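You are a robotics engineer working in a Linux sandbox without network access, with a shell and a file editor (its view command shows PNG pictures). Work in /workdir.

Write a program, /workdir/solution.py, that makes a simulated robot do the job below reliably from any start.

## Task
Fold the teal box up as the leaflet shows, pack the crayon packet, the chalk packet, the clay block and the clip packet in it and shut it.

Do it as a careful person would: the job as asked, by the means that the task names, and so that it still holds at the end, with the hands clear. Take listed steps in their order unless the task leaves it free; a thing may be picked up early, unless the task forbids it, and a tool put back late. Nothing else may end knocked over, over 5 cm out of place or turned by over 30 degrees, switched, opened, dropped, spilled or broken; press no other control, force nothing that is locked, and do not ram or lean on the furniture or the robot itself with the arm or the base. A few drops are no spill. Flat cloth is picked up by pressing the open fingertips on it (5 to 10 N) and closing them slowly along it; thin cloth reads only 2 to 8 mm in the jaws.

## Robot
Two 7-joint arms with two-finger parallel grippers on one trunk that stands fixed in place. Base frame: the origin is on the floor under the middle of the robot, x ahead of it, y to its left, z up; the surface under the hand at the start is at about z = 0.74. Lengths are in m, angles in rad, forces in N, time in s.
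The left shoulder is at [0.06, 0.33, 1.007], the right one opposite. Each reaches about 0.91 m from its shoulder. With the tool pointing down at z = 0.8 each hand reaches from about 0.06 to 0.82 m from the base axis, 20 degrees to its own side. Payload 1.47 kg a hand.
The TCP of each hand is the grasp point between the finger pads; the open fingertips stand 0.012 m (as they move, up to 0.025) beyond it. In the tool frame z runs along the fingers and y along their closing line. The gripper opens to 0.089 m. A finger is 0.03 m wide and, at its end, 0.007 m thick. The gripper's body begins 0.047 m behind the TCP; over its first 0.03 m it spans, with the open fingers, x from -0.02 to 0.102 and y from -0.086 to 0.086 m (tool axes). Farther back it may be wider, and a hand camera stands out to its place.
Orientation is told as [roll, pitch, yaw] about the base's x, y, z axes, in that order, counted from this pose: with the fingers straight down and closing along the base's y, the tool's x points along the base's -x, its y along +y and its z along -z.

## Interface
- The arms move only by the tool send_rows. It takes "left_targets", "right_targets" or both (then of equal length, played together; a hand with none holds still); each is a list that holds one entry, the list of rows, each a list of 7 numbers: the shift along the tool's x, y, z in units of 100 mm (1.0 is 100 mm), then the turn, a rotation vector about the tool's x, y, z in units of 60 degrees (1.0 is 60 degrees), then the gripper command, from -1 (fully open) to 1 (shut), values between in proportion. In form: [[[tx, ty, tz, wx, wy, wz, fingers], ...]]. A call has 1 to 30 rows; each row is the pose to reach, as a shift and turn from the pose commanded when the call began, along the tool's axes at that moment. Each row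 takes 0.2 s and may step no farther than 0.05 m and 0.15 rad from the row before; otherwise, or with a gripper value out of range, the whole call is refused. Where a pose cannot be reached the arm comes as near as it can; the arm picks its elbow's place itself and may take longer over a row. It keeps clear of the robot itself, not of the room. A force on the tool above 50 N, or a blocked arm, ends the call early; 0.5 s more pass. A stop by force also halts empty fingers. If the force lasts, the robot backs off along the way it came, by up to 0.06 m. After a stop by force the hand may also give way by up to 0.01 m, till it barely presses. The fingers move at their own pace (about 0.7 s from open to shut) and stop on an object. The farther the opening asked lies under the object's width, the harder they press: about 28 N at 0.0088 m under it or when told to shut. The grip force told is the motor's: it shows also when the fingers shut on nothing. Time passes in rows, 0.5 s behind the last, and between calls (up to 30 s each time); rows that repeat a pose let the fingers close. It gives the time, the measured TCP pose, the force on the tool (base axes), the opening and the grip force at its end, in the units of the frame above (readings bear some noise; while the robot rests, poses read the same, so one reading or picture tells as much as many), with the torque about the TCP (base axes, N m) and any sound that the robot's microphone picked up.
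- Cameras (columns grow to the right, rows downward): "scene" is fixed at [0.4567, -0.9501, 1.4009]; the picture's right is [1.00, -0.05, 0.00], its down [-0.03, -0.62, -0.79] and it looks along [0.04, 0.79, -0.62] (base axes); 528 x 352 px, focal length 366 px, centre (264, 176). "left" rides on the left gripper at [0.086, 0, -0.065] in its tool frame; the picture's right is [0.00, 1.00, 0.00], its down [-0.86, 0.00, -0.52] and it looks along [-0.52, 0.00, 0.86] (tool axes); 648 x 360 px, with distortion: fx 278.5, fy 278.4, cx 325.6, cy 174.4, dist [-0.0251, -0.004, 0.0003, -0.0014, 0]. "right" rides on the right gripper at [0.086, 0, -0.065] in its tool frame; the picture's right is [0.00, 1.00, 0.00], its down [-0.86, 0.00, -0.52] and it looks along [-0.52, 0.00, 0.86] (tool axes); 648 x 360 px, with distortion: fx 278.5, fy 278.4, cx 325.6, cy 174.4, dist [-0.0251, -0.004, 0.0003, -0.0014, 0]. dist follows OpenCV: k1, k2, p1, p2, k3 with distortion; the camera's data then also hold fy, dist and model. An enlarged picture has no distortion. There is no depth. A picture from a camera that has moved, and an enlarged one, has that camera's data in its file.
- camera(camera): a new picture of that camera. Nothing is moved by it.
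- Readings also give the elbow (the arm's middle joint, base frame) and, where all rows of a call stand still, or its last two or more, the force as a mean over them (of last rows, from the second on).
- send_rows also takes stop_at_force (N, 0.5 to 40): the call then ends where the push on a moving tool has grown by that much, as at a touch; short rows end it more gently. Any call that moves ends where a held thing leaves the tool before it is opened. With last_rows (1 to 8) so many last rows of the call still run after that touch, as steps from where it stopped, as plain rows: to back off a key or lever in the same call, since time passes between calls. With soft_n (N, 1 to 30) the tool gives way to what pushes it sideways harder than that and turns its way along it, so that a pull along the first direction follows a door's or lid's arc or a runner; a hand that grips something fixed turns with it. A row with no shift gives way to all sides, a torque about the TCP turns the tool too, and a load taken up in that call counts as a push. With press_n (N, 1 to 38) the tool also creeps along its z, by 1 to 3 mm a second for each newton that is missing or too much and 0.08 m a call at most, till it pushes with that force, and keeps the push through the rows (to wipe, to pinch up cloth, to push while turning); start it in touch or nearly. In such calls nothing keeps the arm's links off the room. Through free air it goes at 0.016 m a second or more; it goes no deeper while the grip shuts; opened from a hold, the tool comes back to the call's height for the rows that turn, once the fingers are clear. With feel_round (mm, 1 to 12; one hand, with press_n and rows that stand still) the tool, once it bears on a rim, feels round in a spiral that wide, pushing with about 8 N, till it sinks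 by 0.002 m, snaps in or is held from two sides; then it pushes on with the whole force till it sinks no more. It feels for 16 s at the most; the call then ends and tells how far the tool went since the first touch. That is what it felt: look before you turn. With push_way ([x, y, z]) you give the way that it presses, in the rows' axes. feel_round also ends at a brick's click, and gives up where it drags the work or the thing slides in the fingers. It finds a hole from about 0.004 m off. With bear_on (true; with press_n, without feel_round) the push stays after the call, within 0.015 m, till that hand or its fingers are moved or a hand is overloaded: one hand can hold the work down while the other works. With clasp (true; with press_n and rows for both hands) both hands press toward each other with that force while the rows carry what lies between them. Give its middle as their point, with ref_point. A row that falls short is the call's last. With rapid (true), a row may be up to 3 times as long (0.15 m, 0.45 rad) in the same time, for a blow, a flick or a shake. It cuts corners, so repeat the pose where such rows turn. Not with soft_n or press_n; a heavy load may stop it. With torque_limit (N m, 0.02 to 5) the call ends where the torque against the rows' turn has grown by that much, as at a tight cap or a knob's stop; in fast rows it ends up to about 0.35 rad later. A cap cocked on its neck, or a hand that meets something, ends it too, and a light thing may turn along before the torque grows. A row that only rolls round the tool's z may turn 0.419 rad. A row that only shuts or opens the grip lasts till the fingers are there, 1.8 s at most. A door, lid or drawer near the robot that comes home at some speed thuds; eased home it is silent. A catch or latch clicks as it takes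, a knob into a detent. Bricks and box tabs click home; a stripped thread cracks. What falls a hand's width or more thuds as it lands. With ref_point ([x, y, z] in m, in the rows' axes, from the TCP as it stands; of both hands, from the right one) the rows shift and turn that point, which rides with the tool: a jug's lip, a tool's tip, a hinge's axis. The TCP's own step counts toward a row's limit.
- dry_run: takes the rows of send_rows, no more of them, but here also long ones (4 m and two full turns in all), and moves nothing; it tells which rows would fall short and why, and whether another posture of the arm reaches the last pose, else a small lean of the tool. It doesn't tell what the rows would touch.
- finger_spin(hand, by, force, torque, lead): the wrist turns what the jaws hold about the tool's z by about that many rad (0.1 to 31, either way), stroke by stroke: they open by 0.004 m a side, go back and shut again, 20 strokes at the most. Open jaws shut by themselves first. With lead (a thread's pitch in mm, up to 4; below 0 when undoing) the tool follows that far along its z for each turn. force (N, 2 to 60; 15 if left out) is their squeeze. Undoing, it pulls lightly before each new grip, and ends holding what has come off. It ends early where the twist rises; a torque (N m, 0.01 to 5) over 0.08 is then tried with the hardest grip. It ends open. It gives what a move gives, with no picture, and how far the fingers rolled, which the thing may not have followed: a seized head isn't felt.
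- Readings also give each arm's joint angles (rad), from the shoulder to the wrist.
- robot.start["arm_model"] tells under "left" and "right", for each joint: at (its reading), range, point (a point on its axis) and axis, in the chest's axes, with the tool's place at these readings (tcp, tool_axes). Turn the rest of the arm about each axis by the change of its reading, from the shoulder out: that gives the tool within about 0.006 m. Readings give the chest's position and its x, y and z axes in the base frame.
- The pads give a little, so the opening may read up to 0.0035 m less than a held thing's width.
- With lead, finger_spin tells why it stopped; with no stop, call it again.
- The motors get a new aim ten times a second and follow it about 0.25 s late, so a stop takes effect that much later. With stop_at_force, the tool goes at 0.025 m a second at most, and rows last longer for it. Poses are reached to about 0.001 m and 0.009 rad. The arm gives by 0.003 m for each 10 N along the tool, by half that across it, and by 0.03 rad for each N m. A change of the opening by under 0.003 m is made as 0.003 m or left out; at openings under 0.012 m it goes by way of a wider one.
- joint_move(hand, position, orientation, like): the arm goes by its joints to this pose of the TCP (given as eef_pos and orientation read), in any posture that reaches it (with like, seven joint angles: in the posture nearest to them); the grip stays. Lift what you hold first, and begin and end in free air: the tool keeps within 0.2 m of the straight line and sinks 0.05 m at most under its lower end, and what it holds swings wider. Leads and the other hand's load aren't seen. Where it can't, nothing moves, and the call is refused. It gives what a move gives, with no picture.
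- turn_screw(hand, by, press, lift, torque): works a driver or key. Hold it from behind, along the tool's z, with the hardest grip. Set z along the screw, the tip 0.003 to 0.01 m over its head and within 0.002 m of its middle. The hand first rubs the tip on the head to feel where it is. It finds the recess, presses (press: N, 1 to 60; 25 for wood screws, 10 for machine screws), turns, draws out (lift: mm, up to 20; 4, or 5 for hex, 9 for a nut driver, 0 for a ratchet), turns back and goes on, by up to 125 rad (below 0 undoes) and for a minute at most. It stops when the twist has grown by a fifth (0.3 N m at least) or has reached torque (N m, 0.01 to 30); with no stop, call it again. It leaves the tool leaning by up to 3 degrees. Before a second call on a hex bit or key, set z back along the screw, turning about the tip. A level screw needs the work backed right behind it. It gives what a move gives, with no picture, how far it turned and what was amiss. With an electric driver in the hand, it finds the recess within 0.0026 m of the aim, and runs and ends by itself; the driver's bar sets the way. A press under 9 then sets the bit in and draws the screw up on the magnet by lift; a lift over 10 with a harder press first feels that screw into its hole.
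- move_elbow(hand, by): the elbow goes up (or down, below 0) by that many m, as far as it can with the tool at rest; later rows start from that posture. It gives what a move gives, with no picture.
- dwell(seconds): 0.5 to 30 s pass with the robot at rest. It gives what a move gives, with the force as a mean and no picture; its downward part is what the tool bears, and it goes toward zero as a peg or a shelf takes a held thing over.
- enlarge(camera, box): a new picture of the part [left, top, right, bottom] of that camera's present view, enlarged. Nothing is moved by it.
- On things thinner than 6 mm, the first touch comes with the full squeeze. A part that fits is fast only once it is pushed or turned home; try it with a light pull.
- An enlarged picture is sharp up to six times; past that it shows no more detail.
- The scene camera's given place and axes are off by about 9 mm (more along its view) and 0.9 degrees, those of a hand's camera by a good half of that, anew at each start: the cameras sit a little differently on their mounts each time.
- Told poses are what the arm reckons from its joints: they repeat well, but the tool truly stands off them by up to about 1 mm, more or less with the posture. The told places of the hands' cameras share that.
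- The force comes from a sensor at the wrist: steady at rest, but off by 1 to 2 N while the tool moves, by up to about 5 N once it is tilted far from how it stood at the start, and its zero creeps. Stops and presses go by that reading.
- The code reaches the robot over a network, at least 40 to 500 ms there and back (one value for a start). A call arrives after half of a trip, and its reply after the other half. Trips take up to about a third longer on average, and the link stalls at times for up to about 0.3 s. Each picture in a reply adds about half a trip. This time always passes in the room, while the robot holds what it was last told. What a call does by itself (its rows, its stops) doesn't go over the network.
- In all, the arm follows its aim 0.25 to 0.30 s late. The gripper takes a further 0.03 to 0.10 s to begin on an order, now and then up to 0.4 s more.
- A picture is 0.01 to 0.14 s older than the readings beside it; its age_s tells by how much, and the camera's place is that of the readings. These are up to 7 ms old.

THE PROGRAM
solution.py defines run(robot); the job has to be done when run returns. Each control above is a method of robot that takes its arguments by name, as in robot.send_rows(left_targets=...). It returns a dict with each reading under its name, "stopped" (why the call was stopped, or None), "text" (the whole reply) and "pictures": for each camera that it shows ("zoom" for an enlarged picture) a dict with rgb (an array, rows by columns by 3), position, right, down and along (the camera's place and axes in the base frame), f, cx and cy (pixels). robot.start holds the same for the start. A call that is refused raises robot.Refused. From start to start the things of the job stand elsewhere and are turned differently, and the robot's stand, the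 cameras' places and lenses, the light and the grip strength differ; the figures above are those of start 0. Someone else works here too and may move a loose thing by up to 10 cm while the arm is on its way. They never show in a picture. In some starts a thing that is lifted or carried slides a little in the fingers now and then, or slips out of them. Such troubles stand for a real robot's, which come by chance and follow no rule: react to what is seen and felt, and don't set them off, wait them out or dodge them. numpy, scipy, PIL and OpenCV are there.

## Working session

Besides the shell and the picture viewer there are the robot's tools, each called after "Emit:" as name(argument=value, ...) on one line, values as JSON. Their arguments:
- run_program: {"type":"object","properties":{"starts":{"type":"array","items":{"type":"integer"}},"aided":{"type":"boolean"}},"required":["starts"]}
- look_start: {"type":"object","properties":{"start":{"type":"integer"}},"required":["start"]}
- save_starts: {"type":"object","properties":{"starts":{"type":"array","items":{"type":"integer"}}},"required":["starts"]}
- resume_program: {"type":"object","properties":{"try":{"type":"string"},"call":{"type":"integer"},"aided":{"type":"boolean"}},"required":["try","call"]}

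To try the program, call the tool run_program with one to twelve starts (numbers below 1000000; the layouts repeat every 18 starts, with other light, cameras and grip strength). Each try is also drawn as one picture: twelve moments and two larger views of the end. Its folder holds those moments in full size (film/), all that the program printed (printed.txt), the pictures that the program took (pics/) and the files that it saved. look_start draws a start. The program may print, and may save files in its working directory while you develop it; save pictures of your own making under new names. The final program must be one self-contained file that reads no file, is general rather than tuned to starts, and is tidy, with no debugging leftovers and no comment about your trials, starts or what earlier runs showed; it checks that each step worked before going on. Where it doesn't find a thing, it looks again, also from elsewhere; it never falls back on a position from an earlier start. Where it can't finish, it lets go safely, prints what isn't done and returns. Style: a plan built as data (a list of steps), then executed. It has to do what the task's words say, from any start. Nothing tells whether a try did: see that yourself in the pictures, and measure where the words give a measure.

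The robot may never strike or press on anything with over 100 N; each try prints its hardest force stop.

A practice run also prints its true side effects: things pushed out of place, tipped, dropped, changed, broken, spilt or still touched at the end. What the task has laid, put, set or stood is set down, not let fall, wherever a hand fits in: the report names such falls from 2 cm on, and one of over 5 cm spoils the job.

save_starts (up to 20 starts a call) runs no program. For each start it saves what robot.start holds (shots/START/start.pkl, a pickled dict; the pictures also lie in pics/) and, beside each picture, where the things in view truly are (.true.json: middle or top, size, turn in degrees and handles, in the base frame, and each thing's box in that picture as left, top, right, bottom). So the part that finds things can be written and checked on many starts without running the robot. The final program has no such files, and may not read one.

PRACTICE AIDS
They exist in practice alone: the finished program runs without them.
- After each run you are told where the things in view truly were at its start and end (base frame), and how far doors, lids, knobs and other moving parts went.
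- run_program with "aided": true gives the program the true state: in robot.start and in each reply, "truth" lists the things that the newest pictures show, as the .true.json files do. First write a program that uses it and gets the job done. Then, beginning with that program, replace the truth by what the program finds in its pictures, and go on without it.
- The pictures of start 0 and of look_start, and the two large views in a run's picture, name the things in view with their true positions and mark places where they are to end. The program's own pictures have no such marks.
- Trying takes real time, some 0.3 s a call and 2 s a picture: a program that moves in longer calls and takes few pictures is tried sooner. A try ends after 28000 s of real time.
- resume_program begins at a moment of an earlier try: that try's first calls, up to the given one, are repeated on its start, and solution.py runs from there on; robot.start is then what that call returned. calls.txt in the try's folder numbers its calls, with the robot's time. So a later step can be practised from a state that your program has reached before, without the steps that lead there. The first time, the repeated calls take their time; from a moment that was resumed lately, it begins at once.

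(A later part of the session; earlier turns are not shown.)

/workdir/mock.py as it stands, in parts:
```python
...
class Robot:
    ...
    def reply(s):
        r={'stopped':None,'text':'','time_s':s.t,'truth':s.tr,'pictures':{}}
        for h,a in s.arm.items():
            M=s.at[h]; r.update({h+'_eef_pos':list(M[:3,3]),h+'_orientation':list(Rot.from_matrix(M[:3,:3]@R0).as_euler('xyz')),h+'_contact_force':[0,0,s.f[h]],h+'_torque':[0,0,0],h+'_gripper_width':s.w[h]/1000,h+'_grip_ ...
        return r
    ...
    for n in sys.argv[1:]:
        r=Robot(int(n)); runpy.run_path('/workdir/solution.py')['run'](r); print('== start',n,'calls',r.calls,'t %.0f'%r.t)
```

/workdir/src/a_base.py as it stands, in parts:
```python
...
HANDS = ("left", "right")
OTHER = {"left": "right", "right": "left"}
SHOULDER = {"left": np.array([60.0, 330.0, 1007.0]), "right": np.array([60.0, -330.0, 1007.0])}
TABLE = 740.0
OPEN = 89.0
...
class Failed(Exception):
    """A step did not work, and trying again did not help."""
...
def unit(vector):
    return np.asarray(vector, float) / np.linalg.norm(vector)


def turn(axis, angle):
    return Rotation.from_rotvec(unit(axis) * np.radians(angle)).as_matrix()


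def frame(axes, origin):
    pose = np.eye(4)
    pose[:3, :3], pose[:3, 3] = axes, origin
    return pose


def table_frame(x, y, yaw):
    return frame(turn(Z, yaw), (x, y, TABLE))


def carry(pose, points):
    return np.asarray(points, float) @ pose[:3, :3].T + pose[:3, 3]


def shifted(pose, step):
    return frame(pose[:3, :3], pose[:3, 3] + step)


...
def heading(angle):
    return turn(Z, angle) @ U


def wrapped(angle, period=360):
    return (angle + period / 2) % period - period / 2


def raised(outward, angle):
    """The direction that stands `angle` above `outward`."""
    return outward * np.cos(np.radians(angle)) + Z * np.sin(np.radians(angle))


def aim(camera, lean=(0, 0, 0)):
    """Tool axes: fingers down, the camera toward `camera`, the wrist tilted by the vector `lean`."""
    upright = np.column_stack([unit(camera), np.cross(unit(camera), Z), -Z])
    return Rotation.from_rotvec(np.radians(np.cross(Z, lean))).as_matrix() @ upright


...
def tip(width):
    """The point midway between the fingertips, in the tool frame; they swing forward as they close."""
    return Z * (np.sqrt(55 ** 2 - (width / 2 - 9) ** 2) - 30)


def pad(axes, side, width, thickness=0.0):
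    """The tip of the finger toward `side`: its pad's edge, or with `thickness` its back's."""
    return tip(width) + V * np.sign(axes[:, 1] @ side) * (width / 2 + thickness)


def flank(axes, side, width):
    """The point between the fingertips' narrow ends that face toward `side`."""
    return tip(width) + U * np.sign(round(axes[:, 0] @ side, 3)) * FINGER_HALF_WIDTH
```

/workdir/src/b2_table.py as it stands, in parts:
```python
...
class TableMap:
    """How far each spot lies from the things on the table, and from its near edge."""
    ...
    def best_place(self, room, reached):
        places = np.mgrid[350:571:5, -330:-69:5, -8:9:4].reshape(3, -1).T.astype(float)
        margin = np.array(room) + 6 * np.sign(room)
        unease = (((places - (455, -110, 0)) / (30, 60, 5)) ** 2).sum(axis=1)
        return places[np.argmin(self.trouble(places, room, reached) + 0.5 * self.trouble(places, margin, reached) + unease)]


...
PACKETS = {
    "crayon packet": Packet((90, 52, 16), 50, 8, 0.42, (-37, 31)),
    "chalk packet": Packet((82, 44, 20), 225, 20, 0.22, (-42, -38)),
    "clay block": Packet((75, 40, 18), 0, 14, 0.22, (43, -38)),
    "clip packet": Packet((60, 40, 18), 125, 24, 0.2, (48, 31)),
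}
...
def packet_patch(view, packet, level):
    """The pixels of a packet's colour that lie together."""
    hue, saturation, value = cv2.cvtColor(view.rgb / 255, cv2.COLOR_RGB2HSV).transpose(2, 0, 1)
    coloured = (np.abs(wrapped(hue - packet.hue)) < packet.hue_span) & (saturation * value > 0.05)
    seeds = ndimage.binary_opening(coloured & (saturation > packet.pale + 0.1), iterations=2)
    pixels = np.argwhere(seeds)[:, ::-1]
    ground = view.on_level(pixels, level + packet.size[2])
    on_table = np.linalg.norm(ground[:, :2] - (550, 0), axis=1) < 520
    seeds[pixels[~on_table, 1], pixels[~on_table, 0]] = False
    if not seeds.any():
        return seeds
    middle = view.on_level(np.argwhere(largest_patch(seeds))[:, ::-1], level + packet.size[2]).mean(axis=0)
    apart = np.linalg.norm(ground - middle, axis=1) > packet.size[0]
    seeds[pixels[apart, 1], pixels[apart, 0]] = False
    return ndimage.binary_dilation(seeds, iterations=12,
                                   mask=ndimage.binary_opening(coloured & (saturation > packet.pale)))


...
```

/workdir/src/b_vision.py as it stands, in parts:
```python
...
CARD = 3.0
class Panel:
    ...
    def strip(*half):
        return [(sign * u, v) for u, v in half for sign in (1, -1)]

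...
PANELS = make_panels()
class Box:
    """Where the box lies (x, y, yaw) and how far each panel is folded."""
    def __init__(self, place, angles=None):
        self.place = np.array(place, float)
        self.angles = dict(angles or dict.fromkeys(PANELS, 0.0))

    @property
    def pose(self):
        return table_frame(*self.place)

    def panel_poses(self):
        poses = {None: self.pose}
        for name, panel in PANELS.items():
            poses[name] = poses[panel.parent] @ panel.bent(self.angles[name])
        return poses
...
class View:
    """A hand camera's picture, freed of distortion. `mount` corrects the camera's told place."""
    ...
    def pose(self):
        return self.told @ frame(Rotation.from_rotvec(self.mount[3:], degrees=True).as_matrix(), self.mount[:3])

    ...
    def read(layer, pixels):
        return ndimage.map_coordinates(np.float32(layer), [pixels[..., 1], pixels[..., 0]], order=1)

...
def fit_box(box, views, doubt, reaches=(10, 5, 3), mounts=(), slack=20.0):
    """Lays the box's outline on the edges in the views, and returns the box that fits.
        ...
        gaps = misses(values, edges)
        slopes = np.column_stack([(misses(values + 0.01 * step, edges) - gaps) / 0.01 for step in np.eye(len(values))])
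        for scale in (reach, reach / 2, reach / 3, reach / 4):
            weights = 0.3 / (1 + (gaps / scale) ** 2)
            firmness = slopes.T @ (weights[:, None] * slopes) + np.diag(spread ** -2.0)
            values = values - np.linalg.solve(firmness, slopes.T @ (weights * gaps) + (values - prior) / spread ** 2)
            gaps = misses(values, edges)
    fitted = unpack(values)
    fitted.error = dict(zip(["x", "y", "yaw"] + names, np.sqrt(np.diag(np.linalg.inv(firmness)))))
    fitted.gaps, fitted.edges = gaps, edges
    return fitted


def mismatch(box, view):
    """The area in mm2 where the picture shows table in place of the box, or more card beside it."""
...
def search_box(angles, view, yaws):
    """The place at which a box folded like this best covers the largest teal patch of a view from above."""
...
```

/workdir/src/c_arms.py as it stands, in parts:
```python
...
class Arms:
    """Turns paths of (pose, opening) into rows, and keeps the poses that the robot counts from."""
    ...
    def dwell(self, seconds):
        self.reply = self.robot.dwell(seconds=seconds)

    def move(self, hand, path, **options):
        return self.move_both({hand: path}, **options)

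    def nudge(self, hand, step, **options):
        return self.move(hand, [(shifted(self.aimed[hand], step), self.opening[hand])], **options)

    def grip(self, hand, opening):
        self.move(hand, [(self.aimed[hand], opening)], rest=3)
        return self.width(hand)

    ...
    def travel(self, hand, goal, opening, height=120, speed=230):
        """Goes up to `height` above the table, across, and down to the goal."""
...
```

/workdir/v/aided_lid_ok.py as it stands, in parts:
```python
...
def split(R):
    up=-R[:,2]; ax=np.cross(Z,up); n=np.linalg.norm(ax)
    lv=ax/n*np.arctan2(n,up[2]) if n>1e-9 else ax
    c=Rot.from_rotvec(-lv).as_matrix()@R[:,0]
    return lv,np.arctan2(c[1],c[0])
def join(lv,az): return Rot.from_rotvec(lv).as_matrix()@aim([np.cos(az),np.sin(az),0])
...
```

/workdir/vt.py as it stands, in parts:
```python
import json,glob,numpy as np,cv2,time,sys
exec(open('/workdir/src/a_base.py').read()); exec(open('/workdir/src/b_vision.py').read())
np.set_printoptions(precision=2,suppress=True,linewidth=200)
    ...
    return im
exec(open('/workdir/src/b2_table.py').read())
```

View /workdir/v/a.png

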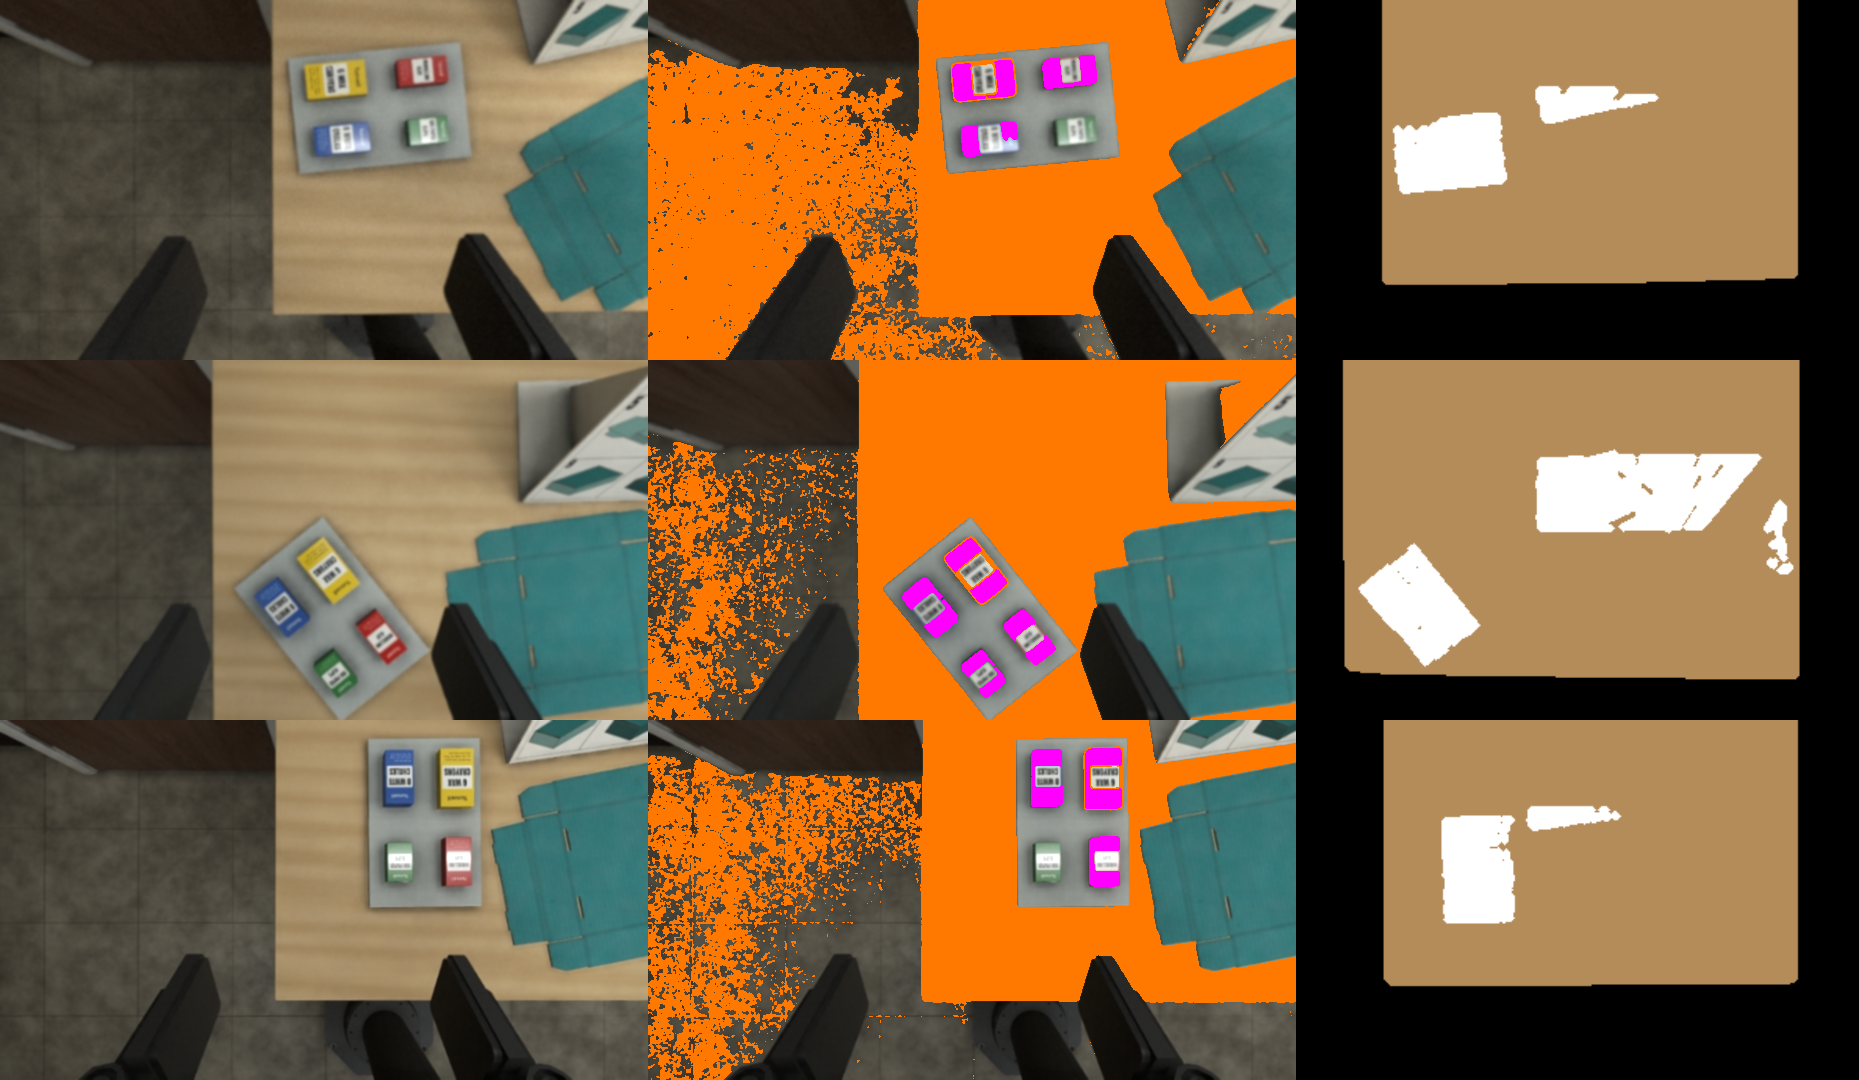

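```bash
cd /workdir; sed -i 's/Packet((60, 40, 18), 125, 24, 0.2,/Packet((60, 40, 18), 125, 24, 0.11,/; s/Packet((82, 44, 20), 225, 20, 0.22,/Packet((82, 44, 20), 225, 20, 0.17,/; s/Packet((75, 40, 18), 0, 14, 0.22,/Packet((75, 40, 18), 0, 14, 0.17,/; s/(saturation > packet.pale + 0.1)/(saturation > packet.pale + 0.07)/' src/b2_table.py; python3 t5.py 2>&1 | grep -v '^  ' | cut -c1-200 | head -6
python3 - <<'E'
s=open('/workdir/src/b_vision.py').read()
s=s.replace("    fitted.error = dict(zip([\"x\", \"y\", \"yaw\"] + names, np.sqrt(np.diag(np.linalg.inv(firmness)))))\n    fitted.gaps, fitted.edges = gaps, edges\n",
"    fitted.error = (np.sqrt(np.diag(np.linalg.inv(firmness)))[:3] * (1, 1, 3)).max()\n    fitted.gaps, fitted.edges = gaps, edges\n")
s=s.replace('''        self.angles = dict(angles or dict.fromkeys(PANELS, 0.0))
''','''        self.angles = dict(angles or dict.fromkeys(PANELS, 0.0))
        self.error = np.inf

    def folded(self, angles):
        return Box(self.place, {**self.angles, **angles})

    def distance(self, place):
        """How far the box's corners lie from where they would at another place."""
        return np.linalg.norm(self.place[:2] - place[:2]) + 3 * abs(wrapped(self.place[2] - place[2]))
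''')
open('/workdir/src/b_vision.py','w').write(s)
E
cat > src/d_job.py <<'E'
# ---------------------------------------------------------------- the job

Hold = namedtuple("Hold", "hand spot lean width camera", defaults=(30, None))
Crease = namedtuple("Crease", "prise_at push_at camera push rest lean dwell")
Room = namedtuple("Room", "outline reached")

CREASES = {
    "side": Crease(50, -20, -V, 161, 84, 12, 8),
    "wing": Crease(-215, -262, -V, 166, 89, 12, 5),
    "flap": Crease(0, 0, U, 120, 57, 20, 3),
}
ROOM_FOR_FRONT = Room([(0, 234), (115, 234), (195, 150), (195, -150), (155, -290), (95, -361), (0, -361)],
                      [(0, 50, 690)])
ROOM_FOR_LID = Room([(0, 120), (125, 120), (150, 60), (195, -170), (195, -300), (95, -390), (0, -390)],
                    [(48, -38, 690), (50, -180, 770)])
OVERVIEW = {"left": (480, 230, 1090), "right": (460, -230, 1090)}
CALIBRATION = {"right": ((V, (0, -150, 170)), (U, (0, -20, 150)), (-V, (0, -170, 170))),
               "left": ((-V, (-20, 120, 190)), (U, (-20, 110, 150)), (V, (0, 190, 170)))}
FRONT_ROLLED = {"front wall": 90, "wall top": 85, "inner wall": 94}
MISMATCH_LIMIT = 900


class Job:
    def __init__(self, robot):
        self.robot, self.arms = robot, Arms(robot)
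        self.mounts = {hand: np.zeros(6) for hand in HANDS}
        self.box = None
        self.doubt = {}
        self.room = None
        self.held = None
        self.push = {}
        self.clicks_before_roll = 0

    def at(self, axes, point, anchor=(0, 0, 0)):
        """The tool pose that brings the tool's `anchor` to a point of the box frame."""
        return self.box.pose @ frame(axes, np.asarray(point, float) - axes @ anchor)

    def way(self, direction):
        return self.box.pose[:3, :3] @ direction

    def where(self, hand, anchor):
        """Where the tool's `anchor` really is, in the box frame."""
        return carry(np.linalg.inv(self.box.pose) @ self.arms.pose(hand), anchor)

    def follow(self, hand, path, **options):
        if not self.arms.move(hand, path, **options):
            raise Failed(f"the {hand} hand was stopped: {self.arms.reply['stopped']}")

    # ------------------------------------------------------------ looking

    def view(self, hand):
        return View(self.robot.camera(camera=hand)["pictures"][hand], self.mounts[hand])

    def overview(self, hand, shift=(0, 0, 0)):
        self.arms.travel(hand, frame(aim(U, -31 * U), np.add(OVERVIEW[hand], shift)), OPEN, height=300)
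        return self.view(hand)

    def stand_by(self, hand, v=None):
        """Takes a hand to its own end of the box, from where it sees the box."""
        camera = V if hand == "left" else -V
        v = v or (190 if hand == "left" else -170)
        self.arms.travel(hand, self.at(aim(camera), (0, v, 170)), OPEN, height=self.clear_height())

    def clear_height(self):
        return 230 if self.box.angles["back wall"] > 20 else 110

    def fits(self, box, view):
        return box is not None and box.error < 1.5 and mismatch(box, view) < MISMATCH_LIMIT

    def search(self, view, yaws):
        box = search_box(self.box and self.box.angles, view, yaws)
        return box and fit_box(box, [view], self.doubt, reaches=(25, 12, 6, 3), slack=50)

    def look(self, hand, states=()):
        """Brings the box up to date from a new picture. `states` are other ways it may be folded."""
        view = self.view(hand)
        guess = self.box
        if states:
            costs = [mismatch(guess.folded(state), view) + 15 * index for index, state in enumerate(states)]
            guess = guess.folded(states[np.argmin(costs)])
        box = fit_box(guess, [view], self.doubt, reaches=(16, 8, 4, 3))
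        if not self.fits(box, view):
            box = self.search(view, self.box.place[2] + np.arange(-40, 41, 10))
        if not self.fits(box, view):
            raise Failed("the box does not look as expected")
        self.box = box
        return view

    def measure(self, hand, name, expected, lowest=0):
        """Looks how far a panel is folded now."""
        self.doubt[name] = 10
        angles = sorted(np.arange(lowest, 121, 10), key=lambda angle: abs(angle - expected))
        self.look(hand, [{name: angle} for angle in [expected, *angles]])
        return self.box.angles[name]

    def find_box(self):
        """Finds the box from above, wherever it lies. Gives the overviews, by hand."""
        for shift in ((0, 0, 0), (50, 80, 30), (-50, -100, 30)):
            views = {hand: self.overview(hand, shift) for hand in HANDS}
            for view in (views["right"], views["left"]):
                box = self.search(view, np.arange(0, 360, 15))
                if box and box.error < 3 and mismatch(box, view) < 3 * MISMATCH_LIMIT:
                    self.box = box
                    return views
        raise Failed("the box was not found")

    def survey(self):
        """Finds the blank, and from it how each camera sits on its hand."""
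        overviews = self.find_box()
        for hand, spots in CALIBRATION.items():
            views = [overviews[hand]]
            for camera, point in spots:
                self.arms.travel(hand, frame(aim(camera), carry(self.box.pose, point)), OPEN)
                views.append(self.view(hand))
            box = fit_box(self.box, views, {}, reaches=(20, 10, 5, 3, 3), mounts=[self.mounts[hand]])
            if not all(self.fits(box, view) for view in views):
                self.mounts[hand][:] = 0
                raise Failed("the pictures of the blank do not agree")
            self.box = box

    # ------------------------------------------------------------ holding and sliding

    def hold(self, hold):
        """Presses the card to the table with one hand, and takes the other to where it can watch."""
        if hold is self.held:
            return
        self.release()
        hand, watcher = hold.hand, OTHER[hold.hand]
        self.stand_by(watcher, min(-170, hold.spot[1] - 160) if watcher == "right" else None)
        axes = aim(-hold.lean if hold.camera is None else hold.camera, hold.lean)
        corner = flank(axes, hold.lean, hold.width)
        for _ in range(3):
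            planned = self.box.place
            self.arms.travel(hand, self.at(axes, (*hold.spot, 70), corner), hold.width, height=110)
            self.look(watcher)
            if self.box.distance(planned) < 8:
                break
        else:
            raise Failed("the box keeps moving")
        free = self.at(axes, (*hold.spot, 8), corner)
        self.follow(hand, [(free, hold.width)], speed=60, stop_at_force=8)
        unloaded = self.arms.force(hand)[2]
        # The arm yields away from its shoulder under load, so it presses slightly toward it.
        down = -Z - 0.4 * unit((free[:3, 3] - SHOULDER[hand]) * (1, 1, 0))
        touching = shifted(free, -5 * Z)
        self.arms.pressing[hand] = (free, free)
        self.held = hold
        self.follow(hand, [(touching, hold.width), (shifted(touching, 8 * down), hold.width)], speed=25, rest=2)
        force = self.arms.force(hand)[2] - unloaded
        pressed = shifted(touching, (8 + np.clip((30 - force) / max(force / 7, 1.1), 0, 19)) * down)
        self.follow(hand, [(pressed, hold.width)], speed=25, rest=2)
        self.arms.pressing[hand] = (free, pressed)
        if self.arms.force(hand)[2] - unloaded < 15:
            raise Failed("the holding hand does not press")
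        self.look(watcher)
        if self.box.distance(planned) > 12:
            raise Failed("the box has moved")

    def release(self):
        self.held = None
        for hand in list(self.arms.pressing):
            free, _ = self.arms.pressing.pop(hand)
            self.arms.move(hand, [(free, self.arms.opening[hand])], speed=60)
            self.arms.nudge(hand, 65 * Z)

    def make_room(self, room):
        """Slides the box to where the hands have room around it and can reach it."""
        self.room = room
        self.release()
        table = TableMap(list(self.find_box().values()))
        goal = table.best_place(*room)
        self.stand_by("right")
        self.stand_by("left")
        for _ in range(4):
            self.look("right")
            trouble = table.trouble(np.array([self.box.place, goal]), *room)
            if trouble[0] < trouble[1] + 3 or self.box.distance(goal) < 6:
                return
            self.slide(goal)
            self.stand_by("right")
        raise Failed("the box does not slide into place")

    def slide(self, goal, width=70):
        start = self.box.place
        step = np.append(goal[:2] - start[:2], wrapped(goal[2] - start[2]))
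        grasp = frame(aim(-V), (0, -45, tip(width)[2]))
        self.arms.travel("right", shifted(self.box.pose @ grasp, 65 * Z), width)
        self.follow("right", [(shifted(self.box.pose @ grasp, 8 * Z), width)], speed=60, stop_at_force=8)
        self.follow("right", [(shifted(self.box.pose @ grasp, 1.5 * Z), width)], speed=30)
        parts = np.linspace(0, 1, 2 + int(self.box.distance(goal) / 14))[1:]
        path = [(shifted(table_frame(*start + part * step) @ grasp, 1.5 * Z), width) for part in parts]
        self.follow("right", path, speed=80, wait=4, rest=1, press_n=7)
        self.arms.nudge("right", 70 * Z)
        self.box = Box(goal, self.box.angles)

    # ------------------------------------------------------------ folding

    def prise(self, hand, edge, outward, camera, arc, force, width):
        """Presses a finger pad against a flat panel's edge, and lifts the edge along the arc."""
        axes = aim(camera, 6 * outward)
        finger = pad(axes, outward, width)
        self.arms.travel(hand, self.at(axes, edge + 5 * outward + 14 * Z, finger), width)
        self.follow(hand, [(self.at(axes, edge + out * outward - 1.5 * Z, finger), width) for out in (5, -2)],
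                    speed=25, stop_at_force=25)
        start = self.arms.aimed[hand]
        path = [(shifted(start, self.way(inward * -outward + up * Z)), width) for inward, up in arc]
        self.follow(hand, path, wait=7, press_n=force, push_way=list(start[:3, :3].T @ self.way(-outward)))

    def crease(self, name):
        """Folds a side, a wing or the flap so far over that it springs back to where it belongs."""
        hand, panel, crease = "right", PANELS[name], CREASES[name.split()[-1]]
        outward, length = panel.outward, panel.length
        across = 1 - np.abs(outward) - Z
        hinge = panel.hinge * np.abs(outward)
        axes = aim(crease.camera, crease.lean * outward)
        finger = pad(axes, outward, 30)

        def touch(angle, extra=(0, 0, 0)):
            """The pad lifts the panel's edge first; past upright its tip pushes on the panel's back."""
            back = hinge + crease.push_at * across + CARD / 2 * (Z + raised(outward, angle - 90))
            edge = back + length * raised(outward, angle)
            if angle < 90 - crease.lean:
                point = edge + axes[:, 2] * min(14, edge[2] - 4)
            else:
                point = edge - 14 * raised(outward, angle)
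            return self.at(axes, point + extra, finger), 30

        def sweep(first, last):
            return [touch(angle) for angle in np.linspace(first, last, int(abs(last - first) / 12) + 2)]

        if self.box.angles[name] >= crease.rest:
            return
        watch = self.where(hand, (0, 0, 0))[1]
        bypass = self.at(aim(crease.camera), hinge + (length + 5) * outward + 130 * Z + (watch + 40) * V * across)
        if across[1]:
            self.arms.travel(hand, bypass, 44)
        start = max(18, self.box.angles[name])
        if self.box.angles[name] < 18:
            angles = np.radians([1.5, 3.5, 6, 9, 13, 17, 22, 27, 32, 37, 42])
            self.prise(hand, hinge + crease.prise_at * across + length * outward, outward, crease.camera,
                       zip(length * (1 - np.cos(angles)), length * np.sin(angles)), 14, 44)
            self.arms.nudge(hand, self.way(28 * outward - 10 * Z), speed=80, rest=1)
            self.follow(hand, [touch(start, 9 * outward)], speed=80)
        else:
            self.arms.travel(hand, touch(start, 12 * outward)[0], 30)
        push = self.push.setdefault(name, crease.push)
        self.follow(hand, sweep(start, push), speed=80, rest=1)
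        self.arms.dwell(crease.dwell)
        end = crease.rest - 10
        self.follow(hand, sweep(push, end) + [touch(end, 45 * Z)], speed=100)
        if across[1]:
            self.arms.travel(hand, bypass, OPEN)
        self.stand_by(hand, watch)
        for ear in (child for child in PANELS if PANELS[child].parent == name):
            self.box.angles[ear], self.doubt[ear] = -15, 15
        angle = self.measure(hand, name, crease.rest + 4)
        if angle < crease.rest:
            if angle > crease.rest - 20:
                self.push[name] = min(push + 1.5 * (crease.rest + 4 - angle), crease.push + 12)
            return self.again(f"the {name} stands at only {angle:.0f} degrees")

    @staticmethod
    def again(reason):
        raise Failed(reason)

    def twist_ear(self, name):
        """Takes an ear by its upper edge and turns it about its hinge, well past square."""
        hand, ear = "right", PANELS[name]
        outward = PANELS[ear.parent].outward
        sense = np.cross(outward, ear.outward)[2]
        axes = aim(-sense * V, 2 * outward)

        def grasp(angle, width, height=29):
            swing = turn(-axes[:, 2], sense * angle)
            return self.at(swing @ axes, ear.hinge - height * axes[:, 2] + 52 * swing @ ear.outward, tip(0)), width

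        if self.box.angles[name] > 70:
            return
        start = max(self.box.angles[name], -20)
        self.arms.travel(hand, grasp(start, 56, 66)[0], 56)
        self.follow(hand, [grasp(start, 56)], speed=80, stop_at_force=8)
        self.follow(hand, [grasp(start, 0)], rest=3)
        gripped = 1 < self.arms.width(hand) < 6
        if gripped:
            self.follow(hand, [grasp(angle, 0) for angle in np.linspace(start, 150, 23)], rest=25)
            gripped = 1 < self.arms.width(hand) < 6
            self.follow(hand, [grasp(angle, 0) for angle in np.linspace(150, 90, 9)[1:]])
            start = 90
        self.follow(hand, [grasp(start, 24)], rest=1)
        self.follow(hand, [grasp(start, 24, 72)], speed=100)
        self.stand_by(hand)
        if self.measure(hand, name, 80 if gripped else start, lowest=-40) < 60 or not gripped:
            raise Failed(f"the {name} did not fold in")

    def raise_front(self):
        """Curls the inner wall up, takes it between the fingers and pulls the front wall up by it."""
        hand, hinge = "left", PANELS["front wall"].hinge
        if self.box.angles["front wall"] > 25:
            return
        heights = np.array([1.5, 3, 5, *range(8, 53, 4)])
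        self.prise(hand, 196.5 * V, V, U, zip(0.0085 * heights ** 2, heights), 15, 36)
        self.arms.nudge(hand, self.way(42 * V - 25 * Z), speed=80, rest=1)
        axes = aim(U, 15 * V)
        curl = ((203, 3), (192, 3), (187, 7), (181, 19), (171, 30), (159, 38), (149, 41))
        self.follow(hand, [(self.at(axes, (0, v, z), pad(axes, V, 36)), 36) for v, z in curl], speed=60, rest=1)

        def grasp(angle, lean, width=0, height=31):
            axes = aim(U, lean * V)
            point = hinge + 53.1 * raised(V, angle) + (height - 2.5 * min(1, angle / 30)) * raised(V, 90 - lean)
            return self.at(axes, point, tip(0)), width

        self.follow(hand, [grasp(0, 15, 24, 40), grasp(0, 15, 16), grasp(0, 15)], rest=3)
        gripped = 1 < self.arms.width(hand) < 6
        if gripped:
            self.follow(hand, [grasp(angle, 15 - angle / 6) for angle in np.linspace(0, 90, 13)], speed=80, rest=5)
            self.follow(hand, [grasp(angle, 0) for angle in (80, 70, 60, 52)] + [grasp(52, 0, 30)], speed=80, rest=1)
        self.arms.grip(hand, 30)
        self.arms.nudge(hand, 45 * Z, speed=100)
        self.stand_by(hand)
        self.look_at_front(hand, (40, 24, 3))
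        if not gripped or self.box.angles["front wall"] < 25:
            raise Failed("the front wall did not come up")

    def look_at_front(self, hand, expected):
        self.doubt.update(dict.fromkeys(FRONT_ROLLED, 10))
        states = (expected, (90, 85, 94), (51, 56, 38), (40, 24, 3), (45, 45, 15), (0, 25, 8), (0, 12, 0), (0, 0, 0))
        self.look(hand, [dict(zip(FRONT_ROLLED, state)) for state in states])

    def roll_front(self):
        """Pushes the front wall upright, rolls the inner wall down inside it and clicks its tabs home."""
        hand = "left"

        def stroke(*waypoints):
            return [(self.at(aim(U, lean * V), (0, v, z), pad(aim(U, lean * V), -V, width)), width)
                    for v, z, width, lean in waypoints]

        clicks = self.arms.clicks
        if self.box.angles["front wall"] < 80:
            self.arms.travel(hand, stroke((160, 100, 0, 25))[0][0], 0)
            self.follow(hand, stroke((150, 62, 0, 25)), speed=120)
            self.follow(hand, stroke((125, 62, 0, 25), (105, 68, 0, 25), (85, 70, 0, 28), (70, 72, 0, 30),
                                     (68, 72, 45, 30), (50, 67, 45, 30), (47, 57, 45, 22), (46, 47, 45, 15),
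                                     (48, 36, 42, 10), (53, 27, 37, 5), (58, 20, 31, 0), (62, 13, 27, 0)),
                        speed=40, rest=1)
            for pinch in ((65, 11, 24, 0), (70, 11, 19, 0), (76, 11, 13, 0), (82, 11, 0, 0), (82, 14, 0, 0),
                          (82, 17, 0, 0), (82, 20, 0, 0)):
                self.follow(hand, stroke(pinch), speed=50, rest=2)
                if self.arms.width(hand) < 13:
                    break
            self.follow(hand, stroke((68, 19, 30, 0)), speed=80, rest=1)
            self.follow(hand, stroke((68, 80, 30, 0)), speed=80)
            self.stand_by(hand)
            self.look_at_front(hand, (90, 78, 101))
            if self.box.angles["front wall"] < 80:
                raise Failed("the inner wall sprang back")
        self.arms.travel(hand, self.at(aim(V), (0, 82, 64), tip(60)), 60, height=100)
        for height in (52, 46, 42):
            self.follow(hand, [(self.at(aim(V), (0, 82, height), tip(60)), 60)], speed=30, rest=2)
            if height < 50 and self.arms.clicks >= clicks + 2:
                break
        self.arms.nudge(hand, 40 * Z, speed=80)
        self.stand_by(hand)
        self.look_at_front(hand, tuple(FRONT_ROLLED.values()))
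        if self.arms.clicks == clicks or self.box.angles["front wall"] < 80:
            raise Failed("the tabs did not click home")
        self.box.angles.update(FRONT_ROLLED)
        self.doubt.update(dict.fromkeys(FRONT_ROLLED, 2))

    def lid_push(self, angle, extra=(0, 0, 0)):
        """The pose in which the right hand's fingers bear on the lid's back, near its free edge."""
        axes = aim(-V, -25 * V)
        edge = (PANELS["back wall"].hinge + 53.1 * raised(-V, min(angle, 90)) + 162.5 * raised(-V, angle)
                + CARD / 2 * raised(-V, angle - 90))
        point = edge + 28 * (axes[:, 2] if angle < 65 else -raised(-V, angle))
        return self.at(axes, point + extra, flank(axes, V, 50)), 50

    def raise_back(self):
        """Lifts lid and back wall by the flap, then pushes them upright to crease the back wall."""
        hand = "right"

        def grasp(angle, width=0, height=18):
            axes = aim(U, (angle - 20) * V)
            point = PANELS["back wall"].hinge + 215.5 * raised(-V, angle) - height * axes[:, 2]
            return self.at(axes, point, tip(0)), width

        if self.box.angles["back wall"] + self.box.angles["lid"] < 15:
            self.arms.travel(hand, grasp(0, 46, 58)[0], 46)
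            self.follow(hand, [grasp(0, 46)], speed=80, stop_at_force=8)
            self.follow(hand, [grasp(0)], rest=3)
            if not 1 < self.arms.width(hand) < 6:
                self.arms.grip(hand, 46)
                raise Failed("the flap was missed")
            self.follow(hand, [grasp(angle) for angle in np.linspace(0, 62, 11)], speed=120, rest=1)
            self.follow(hand, [grasp(angle) for angle in (50, 40, 30)] + [grasp(30, 50)], speed=100, rest=1)
            self.follow(hand, [grasp(30, 50, 65)], speed=100)
            self.box.angles.update({"back wall": 13, "lid": 6})
        start = self.box.angles["back wall"] + self.box.angles["lid"] - 2
        self.arms.travel(hand, self.lid_push(start, -35 * V)[0], 50, height=220)
        self.follow(hand, [self.lid_push(angle) for angle in np.linspace(start, 105, 13)], speed=120, rest=8)
        self.follow(hand, [self.lid_push(angle) for angle in np.linspace(105, 40, 10)] + [self.lid_push(40, -30 * V)],
                    speed=150)
        self.release()
        self.stand_by("left")
        self.doubt.update({"back wall": 10, "lid": 6})
        self.look("left", [{"back wall": wall, "lid": lid} for wall, lid in ((41, 6), (33, 6), (49, 8), (22, 6), (13, 6), (0, 0))])
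        if self.box.angles["back wall"] < 25:
            raise Failed("the back wall did not stay up")
E
cat > src/e_pack.py <<'E'

    # ------------------------------------------------------------ packing

    def is_packed(self, packet, seen):
        corners = (np.mgrid[:2, :2, :1].reshape(3, -1).T - (0.5, 0.5, 0)) * packet.size
        inside = carry(np.linalg.inv(self.box.pose) @ frame(turn(Z, seen.yaw), seen.foot), corners)
        off_slot = np.linalg.norm(inside.mean(axis=0)[:2] - packet.slot)
        return seen.miss < 2 and off_slot < 6 and (np.abs(inside[:, :2] + (0, 2)) < (88, 68)).all()

    def above_packet(self, packet, seen, height):
        """The pose with the fingertips `height` above what the packet lies on."""
        bearing_ = wrapped(seen.yaw + 17, 180) - 17
        return frame(aim(heading(bearing_)), seen.foot + (height + tip(packet.size[1])[2]) * Z)

    def find_packet(self, packet):
        """Looks for a packet from high up, then from close by until it is seen to lie still."""
        hand = "left"
        lookouts = [frame(aim(U), (520, 170, 1000)), frame(aim(U, -31 * U), OVERVIEW[hand]),
                    self.at(aim(U), (0, 30, 230)), frame(aim(-V), (520, 150, 1020)), frame(aim(V), (520, 150, 1020))]
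        for lookout in lookouts:
            self.arms.travel(hand, lookout, OPEN, height=150)
            seen = sight_packet(self.view(hand), packet)
            for _ in range(3):
                if seen is None:
                    break
                self.arms.travel(hand, self.above_packet(packet, seen, 80), OPEN)
                before, seen = seen, sight_packet(self.view(hand), packet)
                if seen and seen.miss < 2.5 and np.linalg.norm(seen.foot - before.foot) < 25:
                    return seen
        raise Failed("the packet was not found")

    def pick(self, packet, seen):
        hand, width = "left", packet.size[1]
        inside = np.abs(carry(np.linalg.inv(self.box.pose), seen.foot)[:2]).max() < 100
        opening = width + (10 if inside else 22)
        self.arms.travel(hand, self.above_packet(packet, seen, 40), opening, height=90)
        self.arms.move(hand, [(self.above_packet(packet, seen, 3), opening)], speed=60, stop_at_force=4)
        if self.arms.pose(hand)[2, 3] > self.above_packet(packet, seen, 10)[2, 3]:
            raise Failed("a finger landed on something")
        if abs(self.arms.grip(hand, width - 10) - width + 1) > 4:
            self.arms.grip(hand, opening)
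            raise Failed("the packet was missed")

    def pack(self, name):
        """Takes a packet from where it lies and sets it down at its place in the box."""
        hand, packet = "left", PACKETS[name]
        width = packet.size[1]
        seen = self.find_packet(packet)
        if self.is_packed(packet, seen):
            return
        self.pick(packet, seen)

        def over_slot(height, shift=(0, 0, 0)):
            return self.at(aim(U), np.add((*packet.slot, CARD + 3 + height), shift), tip(width))

        self.arms.travel(hand, over_slot(62), width - 10, height=over_slot(62)[2, 3] - TABLE)
        view, planned = self.view(hand), self.box.place
        box = fit_box(self.box, [view], self.doubt)
        held = sight_packet(view, packet, TABLE + CARD + 62)
        if self.arms.width(hand) < width - 6:
            raise Failed("the packet slipped from the fingers")
        shift = np.zeros(3)
        if held and held.miss < 2.5:
            shift[0] = np.clip(packet.slot[0] - carry(np.linalg.inv(self.box.pose), held.foot)[0], -25, 25)
        self.follow(hand, [(over_slot(62, shift), width - 10), (over_slot(24, shift), width - 10)], speed=80)
        self.arms.move(hand, [(over_slot(-3, shift), width - 10)], speed=40, stop_at_force=4)
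        self.arms.grip(hand, width + 7)
        self.follow(hand, [(over_slot(85, shift), width + 7), (over_slot(100), OPEN)], speed=120, rest=1)
        seen = sight_packet(self.view(hand), packet, TABLE + CARD)
        if seen is None or not self.is_packed(packet, seen):
            raise Failed(f"the {name} does not lie at its place")

    # ------------------------------------------------------------ shutting

    def shut(self):
        raise Failed("not written")

    # ------------------------------------------------------------ after trouble

    def let_go(self):
        """Takes the hands off the card and up."""
        for hand in HANDS:
            if hand not in self.arms.pressing:
                self.arms.grip(hand, min(OPEN, max(24, self.arms.width(hand) + 8)))
                self.arms.nudge(hand, max(0, TABLE + 110 - self.arms.aimed[hand][2, 3]) * Z, speed=100)
        self.release()


Step = namedtuple("Step", "goal action thing hold", defaults=(None, None))
HOLD_FOR_BACK_EARS = Hold("left", (20, 122), 30 * V, 60)
HOLD_FOR_FRONT = Hold("right", (0, -55), -25 * V, 30, -V)
PLAN = [
    Step("find the blank", Job.survey),
    Step("slide the blank clear", Job.make_room, ROOM_FOR_FRONT),
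    Step("fold the right side up", Job.crease, "right side", Hold("left", (55, 50), 25 * V)),
    Step("fold the left side up", Job.crease, "left side", Hold("left", (-45, 50), 25 * V)),
    Step("fold the left back ear in", Job.twist_ear, "left back ear", HOLD_FOR_BACK_EARS),
    Step("fold the right back ear in", Job.twist_ear, "right back ear", HOLD_FOR_BACK_EARS),
    Step("fold the left front ear in", Job.twist_ear, "left front ear", Hold("left", (-80, 190), 35 * V, 10)),
    Step("fold the right front ear in", Job.twist_ear, "right front ear", Hold("left", (85, 190), 35 * V, 10)),
    Step("fold the front wall up", Job.raise_front, None, HOLD_FOR_FRONT),
    Step("roll the inner wall down", Job.roll_front, None, HOLD_FOR_FRONT),
    Step("slide the box within reach", Job.make_room, ROOM_FOR_LID),
    Step("fold the right wing", Job.crease, "right wing", Hold("left", (50, -185), 25 * V)),
    Step("fold the left wing", Job.crease, "left wing", Hold("left", (-45, -185), 25 * V)),
    Step("fold the flap", Job.crease, "flap", Hold("left", (0, -180), 25 * V, 0, U)),
    Step("fold the back wall up", Job.raise_back, None, Hold("left", (0, 30), 22 * V, 40)),
    *(Step(f"pack the {name}", Job.pack, name) for name in PACKETS),
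    Step("shut the lid", Job.shut),
]


def perform(job, step):
    if step.hold:
        job.hold(step.hold)
    step.action(job, *([] if step.thing is None else [step.thing]))


def run(robot):
    job = Job(robot)
    for index, step in enumerate(PLAN):
        for attempt in range(3):
            try:
                perform(job, step)
                break
            except (Failed, robot.Refused) as trouble:
                print(f"Could not {step.goal}: {trouble}")
                job.let_go()
        else:
            print("Not done:", ", ".join(rest.goal for rest in PLAN[index:]))
            return
    print("The box is folded, packed and shut.")
E
cat > dev.py <<'E'


# ================================================================ development wrapper
import json as _json, sys as _sys, traceback as _tb
_FIRST, _LAST, _STATE = __FIRST__, __LAST__, __STATE__
_log = open('log.txt', 'w', buffering=1) if __FILE__ else _sys.stdout
_T = {'t': 0, 'truth': {}, 'job': None, 'n': 0}
_short = lambda n: ''.join(w[0] for w in n.replace('teal box ', '').replace('lid wing', 'wing').replace('lid flap', 'flap').split())
def _say(*a): print('%4.0f' % _T['t'], *a, file=_log)
def _r(a, k=1): return ' '.join('%.*f' % (k, x) for x in np.ravel(a))
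def _wrap_robot(robot):
    class R:
        start, Refused = robot.start, robot.Refused
        def __getattr__(s, name):
            def call(**kw):
                r = getattr(robot, name)(**kw); _T['t'] = r.get('time_s', _T['t']); _T['n'] += 1
                if 'truth' in r:
                    _T['truth'].update({t['name']: t for t in r['truth']})
                extra = [l for l in r['text'].split('\n') if 'heard' in l or 'stopped' in l or 'short' in l]
                if extra: _say('    >>', ' | '.join(extra)[:150])
                return r
            return call
    return R()
def _angles():
    a = {_short(n): t['now'] for n, t in _T['truth'].items() if 'now' in t}; old = _T.get('shown', {})
    ch = {k: v for k, v in a.items() if abs(v - old.get(k, 0)) >= 2}; _T['shown'] = {**old, **ch}
    return ' '.join('%s%.0f' % kv for kv in ch.items())
_mb = Arms.move_both
def _move_both(s, paths, **kw):
    ok = _mb(s, paths, **kw); job = _T['job']; f = _sys._getframe(1); names = []
    while f and len(names) < 3:
        if f.f_code.co_name not in ('move', 'follow', 'nudge', 'grip'): names.append('%s:%d' % (f.f_code.co_name, f.f_lineno))
        f = f.f_back
    for h in paths:
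        off = np.linalg.norm(s.pose(h)[:3, 3] - s.aimed[h][:3, 3]); F = s.force(h)
        if job.box is not None and (not names[0].startswith('travel') or off > 3):
            _say('  ', names[0], h[0], _r(job.where(h, tip(s.width(h)))), 'w%.1f' % s.width(h), 'F', _r(job.box.pose[:3, :3].T @ F, 0), 'off%.0f' % off if off > 3 else '', '' if ok else 'STOP', _angles())
    return ok
Arms.move_both = _move_both
_fits = Job.fits
def _fits2(s, box, view):
    ok = _fits(s, box, view)
    if box is not None:
        b = _T['truth'].get('teal box'); tr = {_short(n): t['now'] for n, t in _T['truth'].items() if 'now' in t}
        e = _r([box.place[0] - 1000 * b['centre'][0], box.place[1] - 1000 * b['centre'][1], wrapped(box.place[2] - b['yaw'] - 180)]) if b else ''
        d = ' '.join('%s%.0f' % (_short(n), box.angles[n]) + ('/%.0f' % tr[_short(n)] if _short(n) in tr else '') for n in s.doubt
                     if abs(box.angles[n] - (s.box.angles[n] if s.box else 0)) > 1.5 or abs(box.angles[n] - tr.get(_short(n), box.angles[n])) > 4)
        _say(' LOOK' if ok else ' BADLOOK', '#%d' % _T['n'], _r(box.place), '|', e, '| e%.2f n%d m%.0f' % (box.error, len(box.gaps), mismatch(box, view)), d)
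    return ok
Job.fits = _fits2
_sp = sight_packet
def sight_packet(view, packet, level=None):
    g = _sp(view, packet, level); n = [k for k in PACKETS if PACKETS[k] is packet][0]; t = _T['truth'].get(n)
    _say(' SIGHT #%d' % _T['n'], n[:5], None if g is None else _r(g.foot) + ' y%.0f m%.1f' % (g.yaw, g.miss), '|',
         _r([*(g.foot - 1000 * np.array(t['centre']) + [0, 0, packet.size[2] / 2]), wrapped(g.yaw - t['yaw'] - 90, 180)]) if g and t else '')
    return g
_perform = perform
def _state(job):
    return dict(mounts={h: job.mounts[h].round(3).tolist() for h in HANDS}, place=job.box.place.round(2).tolist(), angles={k: round(float(v), 1) for k, v in job.box.angles.items()},
                doubt=job.doubt, held=None if job.held is None else [i for i, s in enumerate(_ALL) if s.hold is job.held][0],
                room=None if job.room is None else int(job.room is ROOM_FOR_LID),
                pressing={h: [p.round(5).tolist() for p in v] for h, v in job.arms.pressing.items()},
                aimed={h: job.arms.aimed[h].round(6).tolist() for h in HANDS}, opening={h: float(job.arms.opening[h]) for h in HANDS})
def perform(job, step):
    i = [k for k, s in enumerate(_ALL) if s is step][0]
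    if _T['job'] is None and _STATE:
        S = _STATE; job.box = Box(S['place'], S['angles']); job.doubt = S['doubt']; job.held = None if S['held'] is None else _ALL[S['held']].hold
        job.room = None if S['room'] is None else (ROOM_FOR_FRONT, ROOM_FOR_LID)[S['room']]
        for h in HANDS: job.mounts[h][:] = S['mounts'][h]; job.arms.aimed[h] = np.array(S['aimed'][h]); job.arms.opening[h] = S['opening'][h]
        job.arms.pressing = {h: tuple(np.array(p) for p in v) for h, v in S['pressing'].items()}
    _T['job'] = job
    _say('STEP', i, step.goal, '#%d' % _T['n'])
    try:
        _perform(job, step)
    except Exception as e:
        _say('FAILED', i, repr(e)); raise
    if __FILE__:
        with open('states.txt', 'a') as f: print(_json.dumps([i + 1, _T['t'], _state(job)]), file=f)
_ALL = list(PLAN); PLAN[:] = _ALL[_FIRST:_LAST]
_run = run
def run(robot):
    _T['t'] = robot.start.get('time_s', 0)
    _run(_wrap_robot(robot))
E
cat > build.py <<'E'
"""build.py [final] | build.py FIRST LAST [RUN]  -> solution.py"""
import sys,json,glob,re
parts=[open('/workdir/src/'+f).read().strip('\n') for f in('a_base.py','b_vision.py','b2_table.py','c_arms.py','d_job.py','e_pack.py')]
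src='\n\n\n'.join(parts[:5])+'\n\n'+parts[5]+'\n'
if sys.argv[1]!='final':
    first,last=int(sys.argv[1]),int(sys.argv[2]); state=None
    if len(sys.argv)>3:
        d=glob.glob(f'/workdir/runs/{sys.argv[3]}')[0]
        i,t,state=[s for s in map(json.loads,open(d+'/states.txt')) if s[0]==first][-1]
        calls=[l for l in open(d+'/calls.txt')]
        print('state time',t); 
        for l in calls:
            m=re.findall(r'(\d+\.\d+) s',l) or re.findall(r'(\d+\.\d+)',l)
            if m and abs(float(m[0])-t)<2.5: print(l.strip()[:100])
    src+=open('/workdir/dev.py').read().replace('__FIRST__',str(first)).replace('__LAST__',str(last)).replace('__STATE__',repr(state)).replace('__FILE__','True')
open('/workdir/solution.py','w').write(src)
E
python3 build.py 0 19; python3 -c "import ast;ast.parse(open('/workdir/solution.py').read())"; head -5 runs/041_start1/calls.txt
```

```text
1  | [2.5 2.2 0. ] 0.2 m0.7 | [1.4 1.8 0. ] -0.1 m0.5 | [2.  0.2 0. ] 0.5 m0.4 | [ 3.9 -0.2  0. ] 1.3 m0.5 
3  | [ 2.6 -1.   0. ] 0.0 m0.4 | [ 3.4 -1.3  0. ] 0.1 m0.6 | [ 1.5 -0.8  0. ] -0.4 m0.5 | [23.5 -5.5  0. ] 89.5 m7.1 
11  | [1.1 0.8 0. ] 0.0 m0.6 | [ 0.6 -1.8  0. ] 0.7 m1.2 | [0.9 0.2 0. ] -0.6 m0.6 | [ 2.2 -1.7  0. ] -2.8 m1.1 
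13  | [0.7 1.4 0. ] -0.8 m0.1 | [0.4 0.7 0. ] -0.7 m0.2 | [0.5 0.4 0. ] -0.3 m0.5 | [ 0.1 -0.9  0. ] -1.2 m0.5 
15  | [0.1 0.1 0. ] -0.3 m0.4 | [-0.6 -0.   0. ] 0.1 m0.4 | [0.3 0.4 0. ] -0.4 m0.5 | [ 0.3 -0.1  0. ] 0.1 m0.4 
8  | [1.4 2.3 0. ] -0.4 m0.4 | [0.9 2.7 0. ] -0.5 m0.5 | [-0.   1.1  0. ] 0.0 m0.7 | [-0.2  1.3  0. ] 0.0 m0.5 
1 5.2 s send_rows
2 6.7 s send_rows
3 6.8 s camera
4 12.5 s send_rows
5 14.5 s send_rows
```

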